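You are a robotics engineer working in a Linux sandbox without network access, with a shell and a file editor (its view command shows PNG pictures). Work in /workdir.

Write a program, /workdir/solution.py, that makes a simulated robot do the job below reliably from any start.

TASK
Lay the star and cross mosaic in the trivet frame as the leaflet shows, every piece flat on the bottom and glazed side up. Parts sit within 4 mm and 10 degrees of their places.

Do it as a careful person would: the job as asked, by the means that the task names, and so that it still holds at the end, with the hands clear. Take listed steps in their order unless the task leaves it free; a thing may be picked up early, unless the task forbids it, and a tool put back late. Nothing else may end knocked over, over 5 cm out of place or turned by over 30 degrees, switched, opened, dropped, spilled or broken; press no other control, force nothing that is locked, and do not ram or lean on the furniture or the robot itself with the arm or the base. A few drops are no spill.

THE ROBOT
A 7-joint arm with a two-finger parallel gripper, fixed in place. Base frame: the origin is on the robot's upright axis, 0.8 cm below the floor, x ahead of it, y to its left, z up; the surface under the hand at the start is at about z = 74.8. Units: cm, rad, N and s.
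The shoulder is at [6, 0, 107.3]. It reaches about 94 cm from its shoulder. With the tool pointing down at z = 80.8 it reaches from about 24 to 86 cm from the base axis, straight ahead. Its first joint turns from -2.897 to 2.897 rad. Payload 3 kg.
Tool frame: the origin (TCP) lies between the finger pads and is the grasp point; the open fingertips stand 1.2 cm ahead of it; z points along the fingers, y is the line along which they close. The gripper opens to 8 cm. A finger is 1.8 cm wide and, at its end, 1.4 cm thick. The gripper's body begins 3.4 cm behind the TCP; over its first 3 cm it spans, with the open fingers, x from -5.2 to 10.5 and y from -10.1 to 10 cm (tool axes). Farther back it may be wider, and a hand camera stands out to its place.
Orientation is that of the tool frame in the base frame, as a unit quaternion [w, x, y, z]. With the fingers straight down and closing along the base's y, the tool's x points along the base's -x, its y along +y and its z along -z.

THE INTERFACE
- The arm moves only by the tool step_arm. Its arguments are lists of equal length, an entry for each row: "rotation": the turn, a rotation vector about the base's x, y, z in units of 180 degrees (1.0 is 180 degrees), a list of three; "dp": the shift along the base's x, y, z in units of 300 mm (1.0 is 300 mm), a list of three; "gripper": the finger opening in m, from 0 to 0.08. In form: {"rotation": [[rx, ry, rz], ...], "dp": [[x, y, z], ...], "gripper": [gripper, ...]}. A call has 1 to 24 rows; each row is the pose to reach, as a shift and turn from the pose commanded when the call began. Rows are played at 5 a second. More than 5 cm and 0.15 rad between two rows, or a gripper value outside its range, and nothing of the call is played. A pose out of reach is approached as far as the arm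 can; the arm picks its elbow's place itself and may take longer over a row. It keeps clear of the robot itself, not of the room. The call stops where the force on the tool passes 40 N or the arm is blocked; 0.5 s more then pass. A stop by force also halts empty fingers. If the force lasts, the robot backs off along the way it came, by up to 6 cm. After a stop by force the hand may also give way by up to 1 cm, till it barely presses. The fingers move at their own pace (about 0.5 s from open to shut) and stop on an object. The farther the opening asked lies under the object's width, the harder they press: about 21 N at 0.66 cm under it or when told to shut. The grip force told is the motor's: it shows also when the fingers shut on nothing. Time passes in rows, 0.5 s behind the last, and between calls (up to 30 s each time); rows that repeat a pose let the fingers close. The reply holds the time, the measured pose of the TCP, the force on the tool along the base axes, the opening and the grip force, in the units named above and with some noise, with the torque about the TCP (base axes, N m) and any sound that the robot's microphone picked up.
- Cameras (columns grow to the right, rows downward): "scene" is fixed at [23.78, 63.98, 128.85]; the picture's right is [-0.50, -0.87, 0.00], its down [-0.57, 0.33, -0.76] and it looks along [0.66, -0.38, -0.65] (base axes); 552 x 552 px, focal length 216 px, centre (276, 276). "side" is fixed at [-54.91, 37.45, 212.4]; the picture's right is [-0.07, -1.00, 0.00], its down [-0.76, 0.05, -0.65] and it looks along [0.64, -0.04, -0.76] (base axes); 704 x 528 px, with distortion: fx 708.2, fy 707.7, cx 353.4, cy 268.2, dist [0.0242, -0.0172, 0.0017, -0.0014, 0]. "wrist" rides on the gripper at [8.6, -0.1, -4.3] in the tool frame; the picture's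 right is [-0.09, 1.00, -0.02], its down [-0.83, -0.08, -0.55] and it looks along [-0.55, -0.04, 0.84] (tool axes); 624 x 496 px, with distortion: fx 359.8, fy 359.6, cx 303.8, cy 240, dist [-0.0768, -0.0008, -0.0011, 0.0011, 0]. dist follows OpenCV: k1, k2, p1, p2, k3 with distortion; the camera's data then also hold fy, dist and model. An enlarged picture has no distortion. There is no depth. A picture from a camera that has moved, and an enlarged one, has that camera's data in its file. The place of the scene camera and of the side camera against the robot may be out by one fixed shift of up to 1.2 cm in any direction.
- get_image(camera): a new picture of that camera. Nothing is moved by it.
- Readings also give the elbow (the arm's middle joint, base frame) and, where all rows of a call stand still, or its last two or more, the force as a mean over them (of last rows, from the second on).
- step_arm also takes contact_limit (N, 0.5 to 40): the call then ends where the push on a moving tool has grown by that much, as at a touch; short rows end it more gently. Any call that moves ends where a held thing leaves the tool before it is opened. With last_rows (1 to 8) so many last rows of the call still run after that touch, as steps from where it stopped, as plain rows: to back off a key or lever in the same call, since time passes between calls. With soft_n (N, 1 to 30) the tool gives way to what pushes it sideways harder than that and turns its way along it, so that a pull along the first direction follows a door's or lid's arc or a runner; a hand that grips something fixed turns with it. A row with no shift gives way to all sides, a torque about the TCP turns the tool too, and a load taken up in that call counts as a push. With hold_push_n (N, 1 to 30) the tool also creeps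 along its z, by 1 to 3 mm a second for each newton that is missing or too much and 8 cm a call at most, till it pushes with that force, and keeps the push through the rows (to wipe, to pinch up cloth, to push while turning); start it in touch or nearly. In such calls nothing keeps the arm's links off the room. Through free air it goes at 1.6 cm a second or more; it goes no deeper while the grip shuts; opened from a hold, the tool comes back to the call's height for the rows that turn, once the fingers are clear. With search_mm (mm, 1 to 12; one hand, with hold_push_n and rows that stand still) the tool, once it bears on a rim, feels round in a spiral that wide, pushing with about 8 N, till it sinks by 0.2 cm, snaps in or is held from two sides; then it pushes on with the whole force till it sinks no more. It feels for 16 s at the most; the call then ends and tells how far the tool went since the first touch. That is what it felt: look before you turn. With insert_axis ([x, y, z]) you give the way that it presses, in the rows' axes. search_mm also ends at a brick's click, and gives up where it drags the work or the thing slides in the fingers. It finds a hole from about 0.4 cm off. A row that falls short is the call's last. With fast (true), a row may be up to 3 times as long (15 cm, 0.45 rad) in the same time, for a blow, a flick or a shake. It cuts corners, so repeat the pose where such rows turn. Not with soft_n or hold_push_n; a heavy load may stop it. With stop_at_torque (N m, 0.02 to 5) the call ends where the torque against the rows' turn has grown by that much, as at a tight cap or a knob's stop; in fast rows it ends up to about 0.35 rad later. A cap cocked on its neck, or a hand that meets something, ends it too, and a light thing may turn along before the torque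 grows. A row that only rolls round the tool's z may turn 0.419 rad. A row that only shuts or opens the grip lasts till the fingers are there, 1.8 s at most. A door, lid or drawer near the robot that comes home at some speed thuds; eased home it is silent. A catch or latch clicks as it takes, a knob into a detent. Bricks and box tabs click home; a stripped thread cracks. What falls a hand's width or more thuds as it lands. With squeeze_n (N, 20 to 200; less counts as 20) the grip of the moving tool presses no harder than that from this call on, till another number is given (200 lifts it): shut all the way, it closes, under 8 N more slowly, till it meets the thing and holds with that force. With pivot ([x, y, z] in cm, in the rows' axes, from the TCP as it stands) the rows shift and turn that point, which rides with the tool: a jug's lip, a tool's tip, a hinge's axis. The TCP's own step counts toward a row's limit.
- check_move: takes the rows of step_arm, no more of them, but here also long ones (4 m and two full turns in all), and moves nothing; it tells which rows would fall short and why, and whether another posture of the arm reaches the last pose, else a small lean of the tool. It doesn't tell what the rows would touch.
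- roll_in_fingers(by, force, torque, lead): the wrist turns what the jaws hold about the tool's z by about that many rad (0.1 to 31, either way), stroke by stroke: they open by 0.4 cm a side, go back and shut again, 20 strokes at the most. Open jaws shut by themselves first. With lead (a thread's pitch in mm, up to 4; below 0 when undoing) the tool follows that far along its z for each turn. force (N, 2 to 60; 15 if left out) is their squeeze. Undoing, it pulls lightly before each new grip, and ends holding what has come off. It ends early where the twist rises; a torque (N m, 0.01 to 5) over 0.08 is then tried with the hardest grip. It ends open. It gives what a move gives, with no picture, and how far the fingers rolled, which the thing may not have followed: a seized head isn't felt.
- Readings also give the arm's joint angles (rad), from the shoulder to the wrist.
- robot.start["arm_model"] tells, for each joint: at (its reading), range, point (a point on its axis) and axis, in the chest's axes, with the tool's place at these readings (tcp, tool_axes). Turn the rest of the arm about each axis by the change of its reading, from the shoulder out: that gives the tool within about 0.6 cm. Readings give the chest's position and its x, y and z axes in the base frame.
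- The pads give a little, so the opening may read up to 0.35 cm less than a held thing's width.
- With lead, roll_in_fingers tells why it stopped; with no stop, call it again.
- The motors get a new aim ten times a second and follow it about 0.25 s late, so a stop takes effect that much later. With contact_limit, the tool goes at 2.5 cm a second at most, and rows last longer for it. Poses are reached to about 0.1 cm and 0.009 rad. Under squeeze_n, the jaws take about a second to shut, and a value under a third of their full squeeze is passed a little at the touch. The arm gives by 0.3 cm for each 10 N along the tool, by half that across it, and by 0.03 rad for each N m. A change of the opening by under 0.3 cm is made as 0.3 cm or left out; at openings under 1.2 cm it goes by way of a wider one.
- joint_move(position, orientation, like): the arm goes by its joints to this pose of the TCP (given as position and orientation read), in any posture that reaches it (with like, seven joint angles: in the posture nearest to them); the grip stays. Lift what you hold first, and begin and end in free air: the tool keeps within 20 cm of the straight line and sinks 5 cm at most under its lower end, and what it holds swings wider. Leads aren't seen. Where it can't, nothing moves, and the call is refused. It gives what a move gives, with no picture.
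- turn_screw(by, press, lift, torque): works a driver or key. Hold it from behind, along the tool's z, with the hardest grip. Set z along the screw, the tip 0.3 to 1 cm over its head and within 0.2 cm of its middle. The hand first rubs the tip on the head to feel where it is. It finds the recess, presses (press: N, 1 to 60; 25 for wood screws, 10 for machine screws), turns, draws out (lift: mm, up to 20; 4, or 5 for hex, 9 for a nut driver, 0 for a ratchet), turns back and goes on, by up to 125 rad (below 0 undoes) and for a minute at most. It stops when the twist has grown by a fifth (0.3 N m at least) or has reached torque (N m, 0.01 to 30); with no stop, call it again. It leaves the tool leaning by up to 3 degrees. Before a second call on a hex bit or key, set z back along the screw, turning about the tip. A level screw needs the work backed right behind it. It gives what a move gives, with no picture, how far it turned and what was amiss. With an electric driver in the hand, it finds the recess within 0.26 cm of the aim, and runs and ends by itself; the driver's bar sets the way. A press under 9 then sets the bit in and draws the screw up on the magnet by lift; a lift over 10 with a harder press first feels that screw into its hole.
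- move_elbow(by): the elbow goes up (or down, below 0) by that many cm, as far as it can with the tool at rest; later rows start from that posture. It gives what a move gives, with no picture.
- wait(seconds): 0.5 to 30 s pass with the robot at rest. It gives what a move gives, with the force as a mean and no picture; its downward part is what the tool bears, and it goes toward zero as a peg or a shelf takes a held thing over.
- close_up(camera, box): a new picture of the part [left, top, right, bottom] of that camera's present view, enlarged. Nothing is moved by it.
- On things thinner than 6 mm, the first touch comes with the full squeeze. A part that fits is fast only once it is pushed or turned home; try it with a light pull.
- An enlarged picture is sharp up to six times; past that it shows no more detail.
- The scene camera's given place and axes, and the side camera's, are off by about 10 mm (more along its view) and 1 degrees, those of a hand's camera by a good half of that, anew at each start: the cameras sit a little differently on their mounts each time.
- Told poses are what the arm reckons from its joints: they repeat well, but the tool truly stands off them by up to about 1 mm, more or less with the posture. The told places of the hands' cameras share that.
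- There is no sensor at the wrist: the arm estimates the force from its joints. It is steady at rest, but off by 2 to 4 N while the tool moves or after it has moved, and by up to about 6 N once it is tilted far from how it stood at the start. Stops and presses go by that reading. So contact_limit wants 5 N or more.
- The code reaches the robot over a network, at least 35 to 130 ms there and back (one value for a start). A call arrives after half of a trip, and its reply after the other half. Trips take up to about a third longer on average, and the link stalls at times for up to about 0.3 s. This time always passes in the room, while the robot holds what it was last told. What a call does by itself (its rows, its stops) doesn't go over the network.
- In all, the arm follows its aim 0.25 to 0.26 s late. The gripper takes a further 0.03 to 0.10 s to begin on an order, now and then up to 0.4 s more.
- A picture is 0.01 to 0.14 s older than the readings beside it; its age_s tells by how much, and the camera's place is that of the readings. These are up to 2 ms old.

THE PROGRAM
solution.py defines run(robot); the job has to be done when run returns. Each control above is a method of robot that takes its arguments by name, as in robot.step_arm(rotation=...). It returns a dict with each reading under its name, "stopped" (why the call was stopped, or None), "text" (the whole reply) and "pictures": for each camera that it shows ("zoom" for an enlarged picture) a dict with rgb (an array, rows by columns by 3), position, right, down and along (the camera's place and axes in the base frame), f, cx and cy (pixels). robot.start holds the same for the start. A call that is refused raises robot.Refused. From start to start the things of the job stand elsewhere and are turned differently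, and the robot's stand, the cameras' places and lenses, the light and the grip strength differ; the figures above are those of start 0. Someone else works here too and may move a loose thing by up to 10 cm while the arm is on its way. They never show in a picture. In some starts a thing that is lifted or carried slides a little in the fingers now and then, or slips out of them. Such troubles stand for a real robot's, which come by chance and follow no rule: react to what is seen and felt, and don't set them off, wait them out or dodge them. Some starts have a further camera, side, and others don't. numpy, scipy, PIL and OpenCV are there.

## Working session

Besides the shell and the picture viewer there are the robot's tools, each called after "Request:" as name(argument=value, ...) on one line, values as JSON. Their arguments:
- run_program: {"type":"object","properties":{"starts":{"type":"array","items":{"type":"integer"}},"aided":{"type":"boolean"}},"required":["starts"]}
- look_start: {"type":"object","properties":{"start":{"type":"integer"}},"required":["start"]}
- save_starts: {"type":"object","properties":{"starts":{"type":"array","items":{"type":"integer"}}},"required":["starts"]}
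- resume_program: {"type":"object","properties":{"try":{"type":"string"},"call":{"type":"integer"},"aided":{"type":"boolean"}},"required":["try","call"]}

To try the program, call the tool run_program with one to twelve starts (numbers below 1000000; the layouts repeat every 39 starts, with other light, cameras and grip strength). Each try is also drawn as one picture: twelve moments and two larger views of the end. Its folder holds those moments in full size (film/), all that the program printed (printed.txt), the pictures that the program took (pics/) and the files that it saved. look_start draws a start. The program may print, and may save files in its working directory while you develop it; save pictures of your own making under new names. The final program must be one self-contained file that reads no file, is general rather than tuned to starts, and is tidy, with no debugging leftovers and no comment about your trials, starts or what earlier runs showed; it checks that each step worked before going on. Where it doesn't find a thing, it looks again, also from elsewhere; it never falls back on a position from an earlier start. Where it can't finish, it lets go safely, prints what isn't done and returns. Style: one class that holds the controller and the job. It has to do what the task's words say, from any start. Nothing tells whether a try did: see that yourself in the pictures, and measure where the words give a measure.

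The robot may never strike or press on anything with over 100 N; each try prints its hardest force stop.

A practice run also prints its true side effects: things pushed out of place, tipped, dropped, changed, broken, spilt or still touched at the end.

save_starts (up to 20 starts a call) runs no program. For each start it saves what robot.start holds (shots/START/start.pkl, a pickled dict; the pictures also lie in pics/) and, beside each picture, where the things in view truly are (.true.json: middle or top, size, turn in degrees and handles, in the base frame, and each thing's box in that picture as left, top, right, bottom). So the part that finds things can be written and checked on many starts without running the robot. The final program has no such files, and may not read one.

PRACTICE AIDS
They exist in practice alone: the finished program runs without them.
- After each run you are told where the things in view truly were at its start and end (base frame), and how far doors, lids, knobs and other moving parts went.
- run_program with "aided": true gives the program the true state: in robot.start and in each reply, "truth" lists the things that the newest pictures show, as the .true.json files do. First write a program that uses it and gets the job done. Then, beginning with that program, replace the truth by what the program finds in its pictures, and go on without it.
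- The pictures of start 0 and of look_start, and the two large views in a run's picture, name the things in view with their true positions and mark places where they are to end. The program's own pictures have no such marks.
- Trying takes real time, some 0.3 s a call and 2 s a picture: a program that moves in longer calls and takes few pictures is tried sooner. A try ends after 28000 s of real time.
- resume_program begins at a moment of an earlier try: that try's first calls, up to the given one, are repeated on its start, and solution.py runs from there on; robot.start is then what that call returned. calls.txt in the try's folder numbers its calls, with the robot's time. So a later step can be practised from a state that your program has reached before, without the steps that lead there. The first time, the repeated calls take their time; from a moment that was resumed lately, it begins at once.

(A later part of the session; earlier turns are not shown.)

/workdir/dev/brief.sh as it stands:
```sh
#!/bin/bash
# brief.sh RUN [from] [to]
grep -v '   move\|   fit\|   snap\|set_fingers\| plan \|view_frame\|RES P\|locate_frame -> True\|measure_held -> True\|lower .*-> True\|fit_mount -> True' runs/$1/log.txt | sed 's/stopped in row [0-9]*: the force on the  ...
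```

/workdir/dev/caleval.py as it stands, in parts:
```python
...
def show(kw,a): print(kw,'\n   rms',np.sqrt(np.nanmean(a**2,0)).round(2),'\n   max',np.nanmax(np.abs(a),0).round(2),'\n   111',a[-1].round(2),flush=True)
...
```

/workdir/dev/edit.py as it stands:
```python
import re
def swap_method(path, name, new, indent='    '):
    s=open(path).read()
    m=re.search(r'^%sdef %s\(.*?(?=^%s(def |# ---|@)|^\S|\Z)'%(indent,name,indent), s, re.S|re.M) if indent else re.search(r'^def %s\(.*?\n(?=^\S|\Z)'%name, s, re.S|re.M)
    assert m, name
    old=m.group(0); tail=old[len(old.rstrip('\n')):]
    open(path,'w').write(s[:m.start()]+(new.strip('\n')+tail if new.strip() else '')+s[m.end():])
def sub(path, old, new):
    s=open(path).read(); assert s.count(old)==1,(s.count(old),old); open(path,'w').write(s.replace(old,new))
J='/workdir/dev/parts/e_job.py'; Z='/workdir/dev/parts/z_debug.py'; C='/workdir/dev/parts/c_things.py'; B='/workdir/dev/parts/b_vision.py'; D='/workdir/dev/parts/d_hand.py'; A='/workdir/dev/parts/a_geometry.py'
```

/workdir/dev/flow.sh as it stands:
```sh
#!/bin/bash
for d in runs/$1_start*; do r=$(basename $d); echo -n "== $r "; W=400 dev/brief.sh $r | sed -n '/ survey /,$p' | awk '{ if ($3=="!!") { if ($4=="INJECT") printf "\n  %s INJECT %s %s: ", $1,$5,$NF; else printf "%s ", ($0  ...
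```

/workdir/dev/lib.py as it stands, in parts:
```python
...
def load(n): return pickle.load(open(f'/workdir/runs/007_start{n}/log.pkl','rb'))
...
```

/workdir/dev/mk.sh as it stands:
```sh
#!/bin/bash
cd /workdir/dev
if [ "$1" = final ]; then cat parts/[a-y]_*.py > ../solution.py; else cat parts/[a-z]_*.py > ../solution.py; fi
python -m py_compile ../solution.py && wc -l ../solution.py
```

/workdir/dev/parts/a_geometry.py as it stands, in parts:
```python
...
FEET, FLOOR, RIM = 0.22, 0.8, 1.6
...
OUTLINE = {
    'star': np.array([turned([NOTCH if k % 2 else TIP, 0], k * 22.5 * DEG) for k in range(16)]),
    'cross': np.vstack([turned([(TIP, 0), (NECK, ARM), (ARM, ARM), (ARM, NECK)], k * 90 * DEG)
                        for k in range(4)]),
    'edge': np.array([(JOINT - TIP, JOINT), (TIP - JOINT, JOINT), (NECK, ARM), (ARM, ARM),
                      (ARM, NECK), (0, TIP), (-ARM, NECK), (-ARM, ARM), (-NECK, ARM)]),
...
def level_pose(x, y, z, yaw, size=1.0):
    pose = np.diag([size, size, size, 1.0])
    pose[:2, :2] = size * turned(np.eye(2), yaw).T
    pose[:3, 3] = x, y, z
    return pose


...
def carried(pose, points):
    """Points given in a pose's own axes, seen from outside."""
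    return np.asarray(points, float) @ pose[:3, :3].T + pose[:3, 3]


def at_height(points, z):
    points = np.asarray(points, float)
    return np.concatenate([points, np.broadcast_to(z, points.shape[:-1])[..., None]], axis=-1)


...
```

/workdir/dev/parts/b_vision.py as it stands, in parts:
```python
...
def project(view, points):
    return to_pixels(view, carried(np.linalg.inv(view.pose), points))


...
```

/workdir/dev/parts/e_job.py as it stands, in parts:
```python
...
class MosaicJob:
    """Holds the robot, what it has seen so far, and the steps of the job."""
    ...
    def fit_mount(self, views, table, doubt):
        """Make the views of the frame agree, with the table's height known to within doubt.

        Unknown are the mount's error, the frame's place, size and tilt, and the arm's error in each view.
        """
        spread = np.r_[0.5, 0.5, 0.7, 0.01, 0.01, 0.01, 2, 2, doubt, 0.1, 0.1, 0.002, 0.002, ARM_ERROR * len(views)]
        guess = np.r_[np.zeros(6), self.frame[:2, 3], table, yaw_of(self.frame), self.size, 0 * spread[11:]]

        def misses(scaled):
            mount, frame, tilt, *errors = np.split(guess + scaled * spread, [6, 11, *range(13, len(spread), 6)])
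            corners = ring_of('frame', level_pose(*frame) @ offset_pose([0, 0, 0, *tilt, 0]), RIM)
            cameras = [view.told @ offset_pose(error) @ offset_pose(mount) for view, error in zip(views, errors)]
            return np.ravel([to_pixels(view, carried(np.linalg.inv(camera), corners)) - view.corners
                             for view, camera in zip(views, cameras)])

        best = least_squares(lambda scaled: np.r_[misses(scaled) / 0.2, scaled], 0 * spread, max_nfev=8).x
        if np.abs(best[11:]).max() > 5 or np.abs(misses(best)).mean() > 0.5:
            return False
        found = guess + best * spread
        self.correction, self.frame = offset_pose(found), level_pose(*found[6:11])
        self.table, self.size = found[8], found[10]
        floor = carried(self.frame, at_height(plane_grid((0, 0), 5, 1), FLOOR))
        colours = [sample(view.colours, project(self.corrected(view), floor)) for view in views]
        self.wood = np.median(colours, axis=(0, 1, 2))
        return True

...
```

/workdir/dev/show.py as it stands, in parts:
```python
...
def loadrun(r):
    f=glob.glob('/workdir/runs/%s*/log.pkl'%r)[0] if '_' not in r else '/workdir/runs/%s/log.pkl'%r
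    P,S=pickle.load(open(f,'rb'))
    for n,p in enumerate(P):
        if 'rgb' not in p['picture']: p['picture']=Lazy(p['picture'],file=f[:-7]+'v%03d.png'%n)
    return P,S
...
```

```bash
cd /workdir && cat > dev/cal7.py <<'EOF'
exec(open('/workdir/dev/lib.py').read())
R=pickle.load(open('/workdir/dev/caldata.pkl','rb'))
_ls=least_squares; got=[]
def least_squares(f,x,**k):
    r=_ls(f,x,**k); got.append((np.abs(r.x[11:]).max(),0.2*np.abs(r.fun[:-len(x)]).mean(),r.nfev)); return r
def trial(r,shift,n,doubt):
    j=MosaicJob.__new__(MosaicJob); j.frame=level_pose(0.7,-0.6,0,0)@r['frame']; j.size=r['size']*1.03; j.corrected=lambda v:v
    V=[copy.copy(v) for v in r['views'] if v.cal][:n]
    for v in V: v.pose=v.told@r['correction']; v.colours=np.zeros((9,9,3),np.float32)
    if shift:
        for v in V[2:]: v.corners=project(v,carried(level_pose(shift,0,0,0)@v.pose@v.incam,at_height(OUTLINE['frame'],RIM)))
    t=time.time(); ok=j.fit_mount(V,r['table']+(0.8 if doubt>1 else 0),doubt)
    return (ok,*got[-1],time.time()-t,abs(j.table-r['table']) if ok else 0)
for shift,n,doubt in ((0,4,1.5),(0,5,0.002),(0.5,5,0.002),(1,5,0.002)):
    a=np.array([trial(r,shift,n,doubt) for r in (R if not shift else R[::6])],float); print(shift,n,len(a),a.mean(0),a.max(0),a.min(0))
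EOF
python dev/cal7.py
```

```text
0 4 66 [1.    0.604 0.014 6.303 0.048 0.049] [1.    2.09  0.026 8.    0.065 0.175] [1.    0.24  0.007 5.    0.039 0.   ]
0 5 66 [1.    0.65  0.015 6.561 0.068 0.   ] [1.    2.24  0.024 8.    0.088 0.   ] [1.    0.312 0.008 5.    0.053 0.   ]
0.5 5 11 [1.    3.244 0.069 7.727 0.082 0.   ] [1.    4.312 0.083 8.    0.091 0.   ] [1.    2.499 0.061 7.    0.076 0.   ]
1 5 11 [0.    6.453 0.137 8.    0.087 0.   ] [0.    8.397 0.159 8.    0.09  0.   ] [0.    5.099 0.124 8.    0.086 0.   ]
```

```bash
cd /workdir && cat > /tmp/e2.py <<'EOF'
exec(open('/workdir/dev/edit.py').read())
sub(J,"if np.abs(best[11:]).max() > 5 or np.abs(misses(best)).mean() > 0.5:","if np.abs(best[11:]).max() > 3.2:")
EOF
python /tmp/e2.py && dev/mk.sh
```

```text
1746 ../solution.py
```

Request:
run_program(starts=[111,30,102,82,83,84,85,86], aided=true)

```text
start 111: the program ran to its end; ended at 563 s after 466 calls; force stops 0; side effects: none; picture: runs/038_start111/film.png
truly, at the start (base frame, cm): trivet frame middle [61.2, 18.3, 75.5], turned -32.0 degrees; corner piece middle [54.2, 53.0, 75.3], turned -13.0 degrees; edge piece middle [79.7, -3.0, 75.3], turned -159.0 degrees; star piece middle [46.3, 10.4, 75.3], turned -48.0 degrees; corner piece middle [77.0, -16.1, 75.3], turned -43.0 degrees; edge piece middle [33.9, 31.4, 75.3], turned 174.0 degrees; star piece middle [67.4, -6.9, 75.3], turned -169.0 degrees; corner piece middle [46.4, 21.6, 75.3], turned 14.0 degrees; edge piece middle [45.4, 41.3, 75.3], turned -114.0 degrees; star piece middle [59.6, 39.3, 75.3], turned 166.0 degrees; corner piece middle [84.0, 15.4, 75.3], turned -67.0 degrees; edge piece middle [68.4, 5.4, 75.3], turned -157.0 degrees; star piece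 middle [75.8, 29.1, 75.3], turned -56.0 degrees; cross piece middle [35.8, 19.6, 75.3], turned 162.0 degrees; number five tile middle [18.7, 51.4, 79.5], turned -13.0 degrees; sprig tile middle [11.5, 53.2, 79.5], turned -13.0 degrees
truly, at the end (base frame, cm): trivet frame middle [61.2, 18.3, 75.5], turned -32.0 degrees; corner piece middle [64.6, 14.6, 76.1], turned 57.0 degrees; edge piece middle [59.1, 24.0, 76.1], turned -123.0 degrees; star piece middle [67.6, 22.4, 76.1], turned -78.0 degrees; corner piece middle [61.6, 28.0, 76.1], turned -122.0 degrees; edge piece middle [65.7, 25.4, 76.1], turned 148.0 degrees; star piece middle [64.2, 16.9, 76.1], turned -77.0 degrees; corner piece middle [56.3, 19.9, 76.1], turned -32.0 degrees; edge piece middle [60.5, 17.2, 76.1], turned -32.0 degrees; star piece middle [58.6, 20.3, 76.1], turned -168.0 degrees; corner piece middle [69.9, 22.8, 76.1], turned 146.0 degrees; edge piece middle [67.3, 18.8, 76.1], turned 58.0 degrees; star piece middle [62.1, 25.7, 76.1], turned -77.0 degrees; cross piece middle [63.1, 21.3, 76.1], turned 57.0 degrees; leaflet middle [84.8, 43.8, 88.5], turned -38.0 degrees
All pieces lie flat, at most 1.5 mm off their places.
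worst mm/dz/deg [1.9 0.2 2. ]
cpu 30 pics 128 stops 1 MB 211

start 30: the program ran to its end; ended at 565 s after 477 calls; force stops 0; side effects: none; picture: runs/038_start30/film.png
truly, at the start (base frame, cm): trivet frame middle [59.6, 14.3, 74.2], turned -63.0 degrees; corner piece middle [80.1, 7.3, 74.0], turned -8.0 degrees; edge piece middle [40.2, 41.5, 74.0], turned -2.0 degrees; star piece middle [41.5, 23.4, 74.0], turned 158.0 degrees; corner piece middle [74.5, -10.0, 74.0], turned -24.0 degrees; edge piece middle [86.4, 0.0, 74.0], turned -145.0 degrees; star piece middle [63.1, -7.5, 74.0], turned -90.0 degrees; corner piece middle [33.6, 20.5, 74.0], turned 8.0 degrees; edge piece middle [73.8, 2.2, 74.0], turned -120.0 degrees; star piece middle [51.0, 39.7, 74.0], turned 63.0 degrees; corner piece middle [44.8, 29.8, 74.0], turned 100.0 degrees; edge piece middle [60.5, 32.5, 74.0], turned 66.0 degrees; star piece middle [57.9, 49.9, 74.0], turned 46.0 degrees; cross piece middle [70.8, -17.5, 74.0], turned 109.0 degrees; number five tile middle [20.4, 51.7, 78.5], turned -35.0 degrees; sprig tile middle [14.2, 56.1, 78.5], turned -35.0 degrees
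truly, at the end (base frame, cm): trivet frame middle [59.6, 14.3, 74.2], turned -63.0 degrees; corner piece middle [56.3, 17.9, 74.8], turned -61.0 degrees; edge piece middle [60.4, 20.0, 74.8], turned -152.0 degrees; star piece middle [58.4, 17.1, 74.8], turned 117.0 degrees; corner piece middle [60.6, 9.6, 74.8], turned 27.0 degrees; edge piece middle [66.6, 18.0, 74.8], turned 117.0 degrees; star piece middle [63.8, 20.0, 74.8], turned -108.0 degrees; corner piece middle [64.5, 22.1, 74.8], turned -152.0 degrees; edge piece middle [64.7, 11.7, 74.8], turned 27.0 degrees; star piece middle [66.7, 14.5, 74.8], turned 27.0 degrees; corner piece middle [68.7, 13.8, 74.8], turned 118.0 degrees; edge piece middle [58.5, 13.7, 74.8], turned -63.0 degrees; star piece middle [61.3, 11.8, 74.8], turned 72.0 degrees; cross piece middle [62.5, 15.9, 74.8], turned 117.0 degrees; leaflet middle [87.7, 36.5, 87.8], turned -50.0 degrees
All pieces lie flat, at most 1.7 mm off their places.
worst mm/dz/deg [1.3 0.3 2. ]
cpu 31 pics 130 stops 2 MB 212

start 102: the program ran to its end; ended at 654 s after 511 calls; force stops 0; side effects: none; picture: runs/038_start102/film.png
truly, at the start (base frame, cm): trivet frame middle [53.3, 34.4, 74.1], turned 151.0 degrees; corner piece middle [80.9, 24.4, 73.8], turned 60.0 degrees; edge piece middle [40.7, 46.0, 73.8], turned -42.0 degrees; star piece middle [28.7, 50.8, 73.8], turned -85.0 degrees; corner piece middle [48.1, 10.0, 73.8], turned -47.0 degrees; edge piece middle [51.5, 68.7, 73.8], turned -15.0 degrees; star piece middle [56.4, 4.3, 73.8], turned -112.0 degrees; corner piece middle [19.6, 37.2, 73.8], turned 126.0 degrees; edge piece middle [33.2, 33.7, 73.8], turned -142.0 degrees; star piece middle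 [30.2, 40.0, 73.8], turned -156.0 degrees; corner piece middle [39.5, 63.5, 73.8], turned 100.0 degrees; edge piece middle [67.2, 2.8, 73.8], turned -26.0 degrees; star piece middle [61.6, 13.4, 73.8], turned -136.0 degrees; cross piece middle [44.2, 15.0, 73.8], turned -147.0 degrees; number five tile middle [5.7, 58.5, 78.2], turned -30.0 degrees; leaflet middle [76.8, 48.4, 85.9], turned -44.0 degrees
truly, at the end (base frame, cm): trivet frame middle [53.3, 34.4, 74.1], turned 151.0 degrees; corner piece middle [49.4, 38.0, 74.7], turned -119.0 degrees; edge piece middle [49.0, 26.6, 74.7], turned -29.0 degrees; star piece middle [56.0, 32.4, 74.7], turned -74.0 degrees; corner piece middle [58.4, 33.0, 74.7], turned 151.0 degrees; edge piece middle [53.9, 35.6, 74.7], turned 151.0 degrees; star piece middle [52.6, 26.5, 74.7], turned -119.0 degrees; corner piece middle [44.4, 29.1, 74.7], turned -29.0 degrees; edge piece middle [46.9, 33.6, 74.7], turned -119.0 degrees; star piece middle [46.9, 29.9, 74.7], turned -164.0 degrees; corner piece middle [53.3, 24.1, 74.7], turned 61.0 degrees; edge piece middle [55.9, 28.7, 74.7], turned 61.0 degrees; star piece middle [50.1, 35.8, 74.7], turned -119.0 degrees; cross piece middle [51.5, 31.1, 74.7], turned 151.0 degrees; leaflet middle [76.8, 48.4, 85.9], turned -44.0 degrees; number five tile middle [5.7, 58.5, 78.2], turned -30.0 degrees
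All pieces lie flat, at most 1.3 mm off their places.
worst mm/dz/deg [2.3 0.2 0. ]
cpu 32 pics 133 stops 2 MB 211

start 82: the program ran to its end; ended at 563 s after 457 calls; force stops 0; side effects: none; picture: runs/038_start82/film.png
truly, at the start (base frame, cm): trivet frame middle [62.0, 28.8, 75.6], turned -54.0 degrees; corner piece middle [73.4, 13.6, 75.4], turned -35.0 degrees; edge piece middle [20.1, 46.9, 75.4], turned 159.0 degrees; star piece middle [44.1, 59.9, 75.4], turned -5.0 degrees; corner piece middle [77.1, 5.6, 75.4], turned 127.0 degrees; edge piece middle [68.5, 17.4, 75.4], turned -94.0 degrees; star piece middle [39.6, 35.6, 75.4], turned -146.0 degrees; corner piece middle [40.9, 73.6, 75.4], turned 44.0 degrees; edge piece middle [40.8, 49.1, 75.4], turned -135.0 degrees; star piece middle [55.1, 57.7, 75.4], turned 10.0 degrees; corner piece middle [32.2, 60.2, 75.4], turned -56.0 degrees; edge piece middle [79.6, 19.1, 75.4], turned -86.0 degrees; star piece middle [60.4, 10.2, 75.4], turned -99.0 degrees; cross piece middle [53.6, 66.7, 75.4], turned -124.0 degrees; number five tile middle [5.7, 62.6, 79.3], turned -49.0 degrees
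truly, at the end (base frame, cm): trivet frame middle [62.0, 28.8, 75.6], turned -54.0 degrees; corner piece middle [63.7, 24.0, 76.2], turned 37.0 degrees; edge piece middle [60.9, 27.9, 76.2], turned -53.0 degrees; star piece middle [60.3, 31.6, 76.2], turned -9.0 degrees; corner piece middle [71.5, 29.8, 76.2], turned 126.0 degrees; edge piece middle [67.6, 27.0, 76.2], turned 37.0 degrees; star piece middle [65.5, 35.3, 76.2], turned -143.0 degrees; corner piece middle [65.9, 37.7, 76.2], turned -143.0 degrees; edge piece middle [68.6, 33.7, 76.2], turned 126.0 degrees; star piece middle [69.3, 30.2, 76.2], turned -99.0 degrees; corner piece middle [58.0, 31.8, 76.2], turned -54.0 degrees; edge piece middle [62.0, 34.8, 76.2], turned -143.0 degrees; star piece middle [64.1, 26.4, 76.2], turned 126.0 degrees; cross piece middle [64.8, 31.0, 76.2], turned 126.0 degrees; leaflet middle [81.8, 60.6, 87.5], turned -43.0 degrees
All pieces lie flat, at most 1.2 mm off their places.
worst mm/dz/deg [1.5 0.  1. ]
cpu 28 pics 124 stops 1 MB 212

start 83: the program ran to its end; ended at 598 s after 477 calls; force stops 0; side effects: none; picture: runs/038_start83/film.png
truly, at the start (base frame, cm): trivet frame middle [60.6, 27.4, 74.9], turned -126.0 degrees; corner piece middle [71.3, 5.6, 74.7], turned -49.0 degrees; edge piece middle [38.4, 53.8, 74.7], turned 124.0 degrees; star piece middle [36.6, 27.3, 74.7], turned 84.0 degrees; corner piece middle [29.6, 48.3, 74.7], turned 59.0 degrees; edge piece middle [45.0, 17.1, 74.7], turned 140.0 degrees; star piece middle [84.1, 19.3, 74.7], turned -38.0 degrees; corner piece middle [51.5, 47.6, 74.7], turned -109.0 degrees; edge piece middle [23.8, 40.9, 74.7], turned 171.0 degrees; star piece middle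 [34.1, 35.7, 74.7], turned 127.0 degrees; corner piece middle [51.9, 10.0, 74.7], turned 173.0 degrees; edge piece middle [42.0, 39.7, 74.7], turned -129.0 degrees; star piece middle [65.7, 43.0, 74.7], turned 127.0 degrees; cross piece middle [88.0, 8.2, 74.7], turned 81.0 degrees
truly, at the end (base frame, cm): trivet frame middle [60.6, 27.4, 74.9], turned -126.0 degrees; corner piece middle [64.8, 17.9, 75.6], turned 55.0 degrees; edge piece middle [60.6, 21.1, 75.6], turned -36.0 degrees; star piece middle [64.4, 20.5, 75.6], turned 9.0 degrees; corner piece middle [56.4, 24.1, 75.6], turned -36.0 degrees; edge piece middle [67.8, 22.2, 75.6], turned 54.0 degrees; star piece middle [58.9, 24.5, 75.6], turned -36.0 degrees; corner piece middle [62.4, 32.5, 75.6], turned -125.0 degrees; edge piece middle [66.6, 29.4, 75.6], turned 144.0 degrees; star piece middle [62.9, 30.0, 75.6], turned 100.0 degrees; corner piece middle [70.9, 26.5, 75.6], turned 144.0 degrees; edge piece middle [59.5, 28.2, 75.6], turned -126.0 degrees; star piece middle [68.3, 26.0, 75.6], turned 99.0 degrees; cross piece middle [63.7, 25.3, 75.6], turned -36.0 degrees; leaflet middle [86.4, 49.4, 86.6], turned -40.0 degrees
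All pieces lie flat, at most 1.9 mm off their places.
worst mm/dz/deg [1.7 0.2 1. ]
cpu 30 pics 128 stops 1 MB 211

start 84: the program ran to its end; ended at 574 s after 448 calls; force stops 0; side effects: none; picture: runs/038_start84/film.png
truly, at the start (base frame, cm): trivet frame middle [50.4, 31.6, 75.3], turned 148.0 degrees; corner piece middle [41.1, 42.6, 75.2], turned -58.0 degrees; edge piece middle [48.3, 13.8, 75.2], turned 146.0 degrees; star piece middle [58.7, 19.8, 75.2], turned -85.0 degrees; corner piece middle [70.0, 34.3, 75.2], turned 60.0 degrees; edge piece middle [67.9, 3.0, 75.2], turned -150.0 degrees; star piece middle [40.8, 52.3, 75.2], turned 4.0 degrees; corner piece middle [70.3, 10.1, 75.2], turned 76.0 degrees; edge piece middle [49.0, 51.0, 75.2], turned -66.0 degrees; star piece middle [79.4, 9.0, 75.2], turned -70.0 degrees; corner piece middle [44.1, 60.6, 75.2], turned 26.0 degrees; edge piece middle [32.9, 34.6, 75.2], turned -178.0 degrees; star piece middle [15.4, 38.8, 75.2], turned -81.0 degrees; cross piece middle [75.4, 26.2, 75.2], turned 134.0 degrees
truly, at the end (base frame, cm): trivet frame middle [50.4, 31.6, 75.3], turned 148.0 degrees; corner piece middle [47.1, 35.1, 75.9], turned -122.0 degrees; edge piece middle [51.1, 32.7, 75.9], turned 148.0 degrees; star piece middle [44.4, 27.8, 75.9], turned 13.0 degrees; corner piece middle [50.2, 22.4, 75.9], turned 58.0 degrees; edge piece middle [44.7, 31.2, 75.9], turned -122.0 degrees; star piece middle [47.7, 32.9, 75.9], turned 58.0 degrees; corner piece middle [55.1, 30.1, 75.9], turned 151.0 degrees; edge piece middle [46.2, 24.8, 75.9], turned -32.0 degrees; star piece middle [52.9, 29.8, 75.9], turned -77.0 degrees; corner piece middle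 [42.2, 27.1, 75.9], turned -32.0 degrees; edge piece middle [52.6, 26.4, 75.9], turned 58.0 degrees; star piece middle [49.7, 24.6, 75.9], turned 58.0 degrees; cross piece middle [48.7, 28.7, 75.9], turned 58.0 degrees; leaflet middle [76.9, 55.0, 86.9], turned -33.0 degrees; number five tile middle [2.4, 55.9, 79.5], turned -42.0 degrees
All pieces lie flat, at most 1.8 mm off their places.
worst mm/dz/deg [1.7 0.4 3. ]
cpu 28 pics 122 stops 1 MB 212

start 85: the program ran to its end; ended at 696 s after 518 calls; force stops 0; side effects: none; picture: runs/038_start85/film.png
truly, at the start (base frame, cm): trivet frame middle [60.3, 33.2, 74.0], turned -50.0 degrees; corner piece middle [52.1, 58.6, 73.8], turned 2.0 degrees; edge piece middle [45.3, 66.6, 73.8], turned 143.0 degrees; star piece middle [25.5, 54.0, 73.8], turned -67.0 degrees; corner piece middle [51.7, 12.5, 73.8], turned 120.0 degrees; edge piece middle [92.4, 18.1, 73.8], turned -54.0 degrees; star piece middle [59.8, 9.0, 73.8], turned -110.0 degrees; corner piece middle [65.4, 16.9, 73.8], turned 28.0 degrees; edge piece middle [36.0, 62.0, 73.8], turned 84.0 degrees; star piece middle [76.8, 11.9, 73.8], turned 68.0 degrees; corner piece middle [31.9, 40.6, 73.8], turned -51.0 degrees; edge piece middle [20.4, 49.3, 73.8], turned -82.0 degrees; star piece middle [40.5, 39.6, 73.8], turned 43.0 degrees; cross piece middle [68.9, 1.0, 73.8], turned -144.0 degrees
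truly, at the end (base frame, cm): trivet frame middle [60.2, 33.2, 74.0], turned -50.0 degrees; corner piece middle [62.4, 28.5, 74.6], turned 40.0 degrees; edge piece middle [59.2, 32.3, 74.6], turned -50.0 degrees; star piece middle [58.4, 35.9, 74.6], turned 176.0 degrees; corner piece middle [70.0, 34.8, 74.6], turned 132.0 degrees; edge piece middle [66.8, 38.7, 74.6], turned 131.0 degrees; star piece middle [62.6, 30.9, 74.6], turned -94.0 degrees; corner piece middle [63.6, 42.4, 74.6], turned -140.0 degrees; edge piece middle [66.2, 31.8, 74.6], turned 41.0 degrees; star piece middle [67.6, 35.1, 74.6], turned 86.0 degrees; corner piece middle [56.0, 36.0, 74.6], turned -50.0 degrees; edge piece middle [59.7, 39.3, 74.6], turned -140.0 degrees; star piece middle [63.4, 40.1, 74.6], turned -50.0 degrees; cross piece middle [63.0, 35.5, 74.6], turned -140.0 degrees; leaflet middle [83.2, 51.8, 85.8], turned -36.0 degrees
All pieces lie flat, at most 1.3 mm off their places.
worst mm/dz/deg [1.3 0.3 2. ]
cpu 32 pics 132 stops 1 MB 215

start 86: the program ran to its end; ended at 542 s after 465 calls; force stops 0; side effects: none; picture: runs/038_start86/film.png
truly, at the start (base frame, cm): trivet frame middle [51.6, 24.1, 74.4], turned -34.0 degrees; corner piece middle [44.8, 11.3, 74.2], turned 35.0 degrees; edge piece middle [26.9, 36.2, 74.2], turned 70.0 degrees; star piece middle [22.8, 27.4, 74.2], turned 134.0 degrees; corner piece middle [78.6, 12.5, 74.2], turned -33.0 degrees; edge piece middle [46.7, 41.8, 74.2], turned 91.0 degrees; star piece middle [64.3, -1.3, 74.2], turned 72.0 degrees; corner piece middle [51.2, 7.6, 74.2], turned 162.0 degrees; edge piece middle [59.1, 13.1, 74.2], turned 41.0 degrees; star piece middle [71.0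, 21.3, 74.2], turned 151.0 degrees; corner piece middle [50.8, 1.5, 74.2], turned 88.0 degrees; edge piece middle [13.9, 45.0, 74.2], turned 8.0 degrees; star piece middle [61.5, 6.6, 74.2], turned 41.0 degrees; cross piece middle [76.9, -4.2, 74.2], turned -82.0 degrees
truly, at the end (base frame, cm): trivet frame middle [51.6, 24.1, 74.4], turned -34.0 degrees; corner piece middle [47.1, 25.5, 75.0], turned -35.0 degrees; edge piece middle [50.9, 22.9, 75.0], turned -34.0 degrees; star piece middle [49.2, 25.9, 75.0], turned -169.0 degrees; corner piece middle [52.2, 33.1, 75.0], turned -125.0 degrees; edge piece middle [49.6, 29.3, 75.0], turned -124.0 degrees; star piece middle [54.2, 22.6, 75.0], turned -169.0 degrees; corner piece middle [59.7, 28.0, 75.0], turned 146.0 degrees; edge piece middle [57.1, 24.2, 75.0], turned 56.0 degrees; star piece middle [57.6, 27.6, 75.0], turned -169.0 degrees; corner piece middle [54.6, 20.5, 75.0], turned 56.0 degrees; edge piece middle [55.9, 30.6, 75.0], turned 146.0 degrees; star piece middle [52.5, 31.0, 75.0], turned 146.0 degrees; cross piece middle [53.4, 26.7, 75.0], turned -124.0 degrees; leaflet middle [73.3, 48.8, 87.9], turned -44.0 degrees
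All pieces lie flat, at most 1.5 mm off their places.
worst mm/dz/deg [1.7 0.2 1. ]
cpu 29 pics 126 stops 4 MB 210
```

```bash
cd /workdir && dev/flow.sh 038; grep -h takefit runs/038_*/log.txt | awk '{print $4,$5,$6,$7,$9}' | sort -k2 -n -r | head -12; for r in 033 034 036 037 038; do echo -n "$r slides: "; for d in runs/${r}_start*; do echo -n "$(grep -c ' slide ' $d/log.txt 2>/dev/null) "; done; echo; done
```

```text
== 038_start102 survey13 takefit . slide takefit . slide takefit . takefit . slide takefit . takefit . takefit stop take-F locate_frame look_for takefit . SHOVE look_for takefit . takefit . takefit . takefit . takefit . takefit . review 
== 038_start111 survey13 takefit . slide takefit . takefit . takefit . slide takefit . takefit . takefit . takefit . takefit . takefit . takefit . takefit . takefit . review 
== 038_start30 survey13 takefit take-F look_for takefit . stop slide takefit . takefit . takefit . slide takefit . takefit . takefit . takefit . takefit . takefit . takefit . takefit . takefit . review 
== 038_start82 survey13 takefit . slide takefit . takefit . takefit . takefit . takefit . takefit . takefit . takefit . takefit . takefit . takefit . takefit . review 
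== 038_start83 survey13 takefit . slide takefit . takefit . takefit . takefit . takefit . takefit . takefit . takefit . takefit . takefit . takefit . takefit take put_down look_for takefit . review 
== 038_start84 survey13 takefit . takefit . takefit . takefit . takefit . takefit . takefit . takefit . takefit . takefit . takefit . takefit . takefit . review 
== 038_start85 survey13 takefit take-F look_for takefit . takefit . slide takefit . takefit . slide takefit . takefit . takefit . SHOVE look_for takefit . takefit . takefit . takefit . takefit . takefit . review 
== 038_start86 survey13 takefit . takefit . stop slide takefit . takefit . slide takefit take stop lay takefit take stop lay takefit . takefit . takefit . takefit . takefit . takefit . takefit . review 
edge 4.33 1.00 0.97 [0.97]
edge 3.84 1.00 0.98 [0.98]
star 3.75 1.00 0.87 [0.87]
edge 3.73 1.00 0.97 [0.97]
edge 3.70 1.00 0.97 [0.97]
star 3.69 1.00 0.96 [0.96]
corner 3.58 1.00 0.87 [0.86]
corner 3.43 1.00 0.87 [0.87]
corner 3.38 1.00 0.95 [0.54]
corner 2.74 1.00 0.96 [0.96]
corner 2.65 1.00 0.74 [0.74]
corner 2.02 1.00 0.78 [0.78]
033 slides: 2 1 2 2 3 2 3 3 11 0 
034 slides: 5 4 2 2 2 4 
036 slides:  
037 slides: 1 8 
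038 slides: 4 2 2 1 1 0 3 2 
```

```bash
cd /workdir && for s in 30 85 102; do echo "== $s"; grep -B9 -m1 -E ' take .*-> False' runs/038_start$s/log.txt | cut -c1-230; done; echo; grep '!!' runs/038_start86/log.txt runs/038_start30/log.txt | cut -c1-330
```

```text
== 30
  83.2 c57    fit frame [-0.42  0.12 -0.01  0.    0.   -0.  ] [1.] [0.99]
  83.2 c57 locate_frame -> True P(62.48 15.83 73.35 y-62.5 t0.0)
  83.2 c57 view_frame -> view16
  83.2 c57 plan [<corner P(32.36 18.74 73.35 y8.5 t0.0) glaze>, <corner P(46.33 28.51 73.35 y98.8 t0.0) glaze>, <corner P(72.58 -10.75 73.35 y-23.5 t0.0) glaze>, <corner P(78.32 6.01 73.35 y-6.8 t0.0) glaze>] -> [<corner P(46.33 2
  86.0 c58    move S(58.77 21.79 86.20 y37.2 l-18.0 r0.0) err [ 0.13 -0.08 -0.18] [-0.11  0.12 -0.07] gap 2.09 F [0.70, 2.10, 2.70] j [0.36, 0.51, 0.06, 1.88, -0.12, 1.06, -0.16]
  88.6 c59    move S(45.60 30.33 82.35 y98.8 l0.0 r0.0) err [ 0.51 -0.53  0.46] [-0.21 -0.1  -0.24] gap 2.09 F [1.00, -0.80, 1.20] j [0.31, 0.34, 0.31, 2.39, -0.25, 0.43, -0.89]
  89.3 c60    move S(45.60 30.33 82.19 y98.8 l0.0 r0.0) err [ 0.01 -0.43 -0.08] [ 0.2  -0.09 -0.07] gap 2.09 F [0.90, 0.00, 1.80] j [0.31, 0.35, 0.31, 2.39, -0.26, 0.43, -0.89]
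  90.4 c62    snap view17
  90.4 c62    takefit corner 0.00 1.00 0.00 first [0.]
  90.4 c62 take <corner P(46.33 28.51 73.35 y98.8 t0.0) glaze> <P(1.92 -0.45 1.83 y180.0 t0.0) 0.70 0.00> -> False
== 85
  94.8 c64    takefit corner 0.50 1.00 0.81 first [0.81]
  96.6 c65    move S(52.63 57.62 77.56 y2.0 l0.0 r0.0) err [0.02 0.53 0.33] [-0.27 -0.12 -0.23] gap 2.20 F [0.40, 0.70, 1.30] j [1.03, 1.02, -0.19, 1.28, 0.21, 0.87, 0.76]
  99.9 c66    move S(52.63 57.62 75.06 y2.0 l0.0 r0.0) err [-0.08 -0.27 -0.07] [-0.27 -0.12 -0.34] gap 2.20 F [1.20, 1.40, 1.20] j [1.02, 1.06, -0.18, 1.26, 0.21, 0.84, 0.76]
 101.1 c67    move S(52.63 57.62 75.06 y2.0 l0.0 r0.0) err [ 0.02 -0.17  0.03] [ 0.19 -0.   -0.23] gap 0.00 F [0.30, 1.80, 1.50] j [1.02, 1.06, -0.18, 1.26, 0.21, 0.84, 0.75]
 101.1 c67 set_fingers 0 -> 0.00
 101.1 c67 note_mishap S(52.63 57.62 75.06 y2.0 l0.0 r0.0) -> None
 102.4 c68    move S(52.63 57.62 75.06 y2.0 l0.0 r0.0) err [-0.08 -0.17 -0.07] [ 0.19 -0.12 -0.23] gap 2.20 F [0.30, 1.70, 1.50] j [1.02, 1.06, -0.18, 1.26, 0.21, 0.84, 0.75]
 102.4 c68 set_fingers 2.15 -> 2.20
 104.2 c69    move S(52.63 57.62 80.06 y2.0 l0.0 r0.0) err [ 0.22 -0.37 -0.17] [ 0.19 -0.12 -0.23] gap 2.20 F [-0.60, 0.90, 0.30] j [1.03, 0.96, -0.19, 1.31, 0.20, 0.90, 0.76]
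 104.2 c69 take <corner P(50.67 57.07 73.14 y2.0 t0.0) glaze> <P(1.98 -0.48 1.92 y180.0 t0.0) 0.75 0.00> -> False
== 102
 344.5 c252    move S(67.05 2.77 82.13 y-25.6 l10.0 r0.0) err [-0.27 -0.16 -0.33] [ 0.15 -0.15  0.11] gap 4.51 F [0.60, 0.30, 0.10] j [0.39, 0.56, -0.32, 2.09, 0.20, 0.38, 0.39]
 345.6 c254    snap view58
 345.6 c254    takefit edge 0.70 1.00 0.94 first [0.94]
 347.3 c255    move S(67.03 2.83 77.63 y-25.5 l10.0 r0.0) err [ 0.33 -0.19 -0.03] [ 0.01 -0.15  0.11] gap 4.51 F [1.20, -0.90, 0.30] j [0.35, 0.66, -0.27, 2.06, 0.24, 0.30, 0.37]
 350.6 c256 !! STOP S(67.03 2.83 75.13 y-25.5 l10.0 r0.0) at S(67.12 2.77 75.51 y-25.5 l9.9 r0.1) stopped in row 13: the force on the tool changed by as much as was asked; the commanded pose now lies on the row's line, as far alon
 350.6 c256 note_mishap S(67.03 2.83 75.13 y-25.5 l10.0 r0.0) -> None
 351.9 c257    move S(67.12 2.77 75.51 y-25.5 l9.9 r0.1) err [-0.8  0.9  0.2] [0. 0. 0.] gap 5.90 F [2.40, -0.20, -0.50] j [0.34, 0.71, -0.25, 2.04, 0.25, 0.27, 0.37]
 351.9 c257 set_fingers 5.91 -> 5.90
 353.5 c258    move S(67.03 2.83 80.13 y-25.5 l10.0 r0.0) err [-1.57  0.31 -0.53] [-0.   -0.12  0.  ] gap 5.90 F [0.70, -1.10, -0.90] j [0.37, 0.60, -0.30, 2.08, 0.21, 0.34, 0.39]
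 353.5 c258 take <edge P(66.50 1.23 73.19 y-25.5 t0.0) glaze> <P(0.12 -1.67 1.95 y180.0 t10.0) 3.12 1.96> -> False

runs/038_start86/log.txt:  38.4 c23 !! STOP S(53.33 26.81 74.75 y69.5 l0.0 r0.0) at S(53.32 26.80 75.55 y69.6 l-0.2 r-0.1) stopped in row 15: the force on the tool changed by as much as was asked; the commanded pose now lies on the row's line, as far along as the tool got [-0.10, -1.00, 1.40] []
runs/038_start86/log.txt: 148.9 c111 !! STOP S(54.61 19.96 76.56 y62.3 l0.0 r-0.0) at S(54.65 19.92 76.66 y62.1 l-0.0 r0.2) stopped in row 6: the force on the tool changed by as much as was asked; the commanded pose now lies on the row's line, as far along as the tool got [0.80, -1.00, 1.10] []
runs/038_start86/log.txt: 258.4 c200 !! STOP S(51.11 23.34 76.02 y56.3 l-0.1 r-0.0) at S(51.15 23.31 76.11 y56.4 l0.1 r-0.1) stopped in row 15: the force on the tool changed by as much as was asked; the commanded pose now lies on the row's line, as far along as the tool got [1.00, -2.40, 2.60] []
runs/038_start86/log.txt: 298.8 c231 !! STOP S(49.95 29.04 76.08 y-33.7 l-0.4 r-0.0) at S(49.94 29.06 76.20 y-33.6 l-0.4 r0.0) stopped in row 15: the force on the tool changed by as much as was asked; the commanded pose now lies on the row's line, as far along as the tool got [1.90, -2.40, 1.40] []
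runs/038_start30/log.txt:  44.6 c26 !! STOP S(62.50 15.80 74.47 y55.6 l0.0 r0.0) at S(62.47 15.78 75.36 y55.9 l-0.1 r0.1) stopped in row 18: the force on the tool changed by as much as was asked; the commanded pose now lies on the row's line, as far along as the tool got [2.30, 1.30, 0.30] []
runs/038_start30/log.txt: 139.2 c100 !! STOP S(60.34 9.11 76.38 y29.5 l0.0 r0.0) at S(60.35 9.13 76.50 y29.5 l-0.3 r-0.1) stopped in row 6: the force on the tool changed by as much as was asked; the commanded pose now lies on the row's line, as far along as the tool got [1.90, -0.40, 1.90] []
```

```bash
cd /workdir && cat > /tmp/q.py <<'EOF'
exec(open('/workdir/dev/show.py').read())
def th(T): return T['things'] if isinstance(T,dict) else T
for run,kind,spot,t0,t1 in (('038_start30','corner',(44.8,29.8),60,110),('038_start85','corner',(52.1,58.6),85,125),('038_start102','edge',(67.2,2.8),340,375)):
    P,S=loadrun(run); print(run)
    for i,p in enumerate(P):
        if t0<p['t']<t1:
            c=[t for t in th(p['truth'] or []) if t['name']==kind+' piece' and np.hypot(*(np.array(t['centre'][:2])-spot))<11]
            if c: print('  ',i,p['t'],[(t['centre'],t['yaw']) for t in c])
EOF
python /tmp/q.py; dev/mk.sh final; python -m pyflakes solution.py 2>/dev/null; grep -n -i -E "debug|pickle|open\(|truth" solution.py
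```

```text
038_start30
   11 61.9 [([44.8, 29.8, 74.0], 100.0)]
   12 65.0 [([44.8, 29.8, 74.0], 100.0)]
   13 68.1 [([44.8, 29.8, 74.0], 100.0)]
   14 71.2 [([44.8, 29.8, 74.0], 100.0)]
   15 74.2 [([44.8, 29.8, 74.0], 100.0)]
   16 83.2 [([44.8, 29.8, 74.0], 100.0)]
   17 90.4 [([37.3, 33.7, 74.0], 108.0)]
   18 94.8 [([37.3, 33.7, 74.0], 108.0)]
   19 101.8 [([37.3, 33.7, 74.0], 108.0)]
   20 107.1 [([37.3, 33.7, 74.0], 108.0)]
038_start85
   16 90.0 [([52.1, 58.6, 73.8], 2.0)]
   17 94.8 [([52.1, 58.6, 73.8], 2.0)]
   18 109.1 [([59.8, 53.7, 73.8], 3.0)]
   19 122.8 [([59.8, 53.7, 73.8], 3.0)]
038_start102
   58 345.6 [([67.2, 2.8, 73.8], -26.0)]
   59 358.0 [([67.6, 9.7, 73.8], -33.0)]
   60 368.6 [([67.6, 9.7, 73.8], -33.0)]
1642 ../solution.py
```

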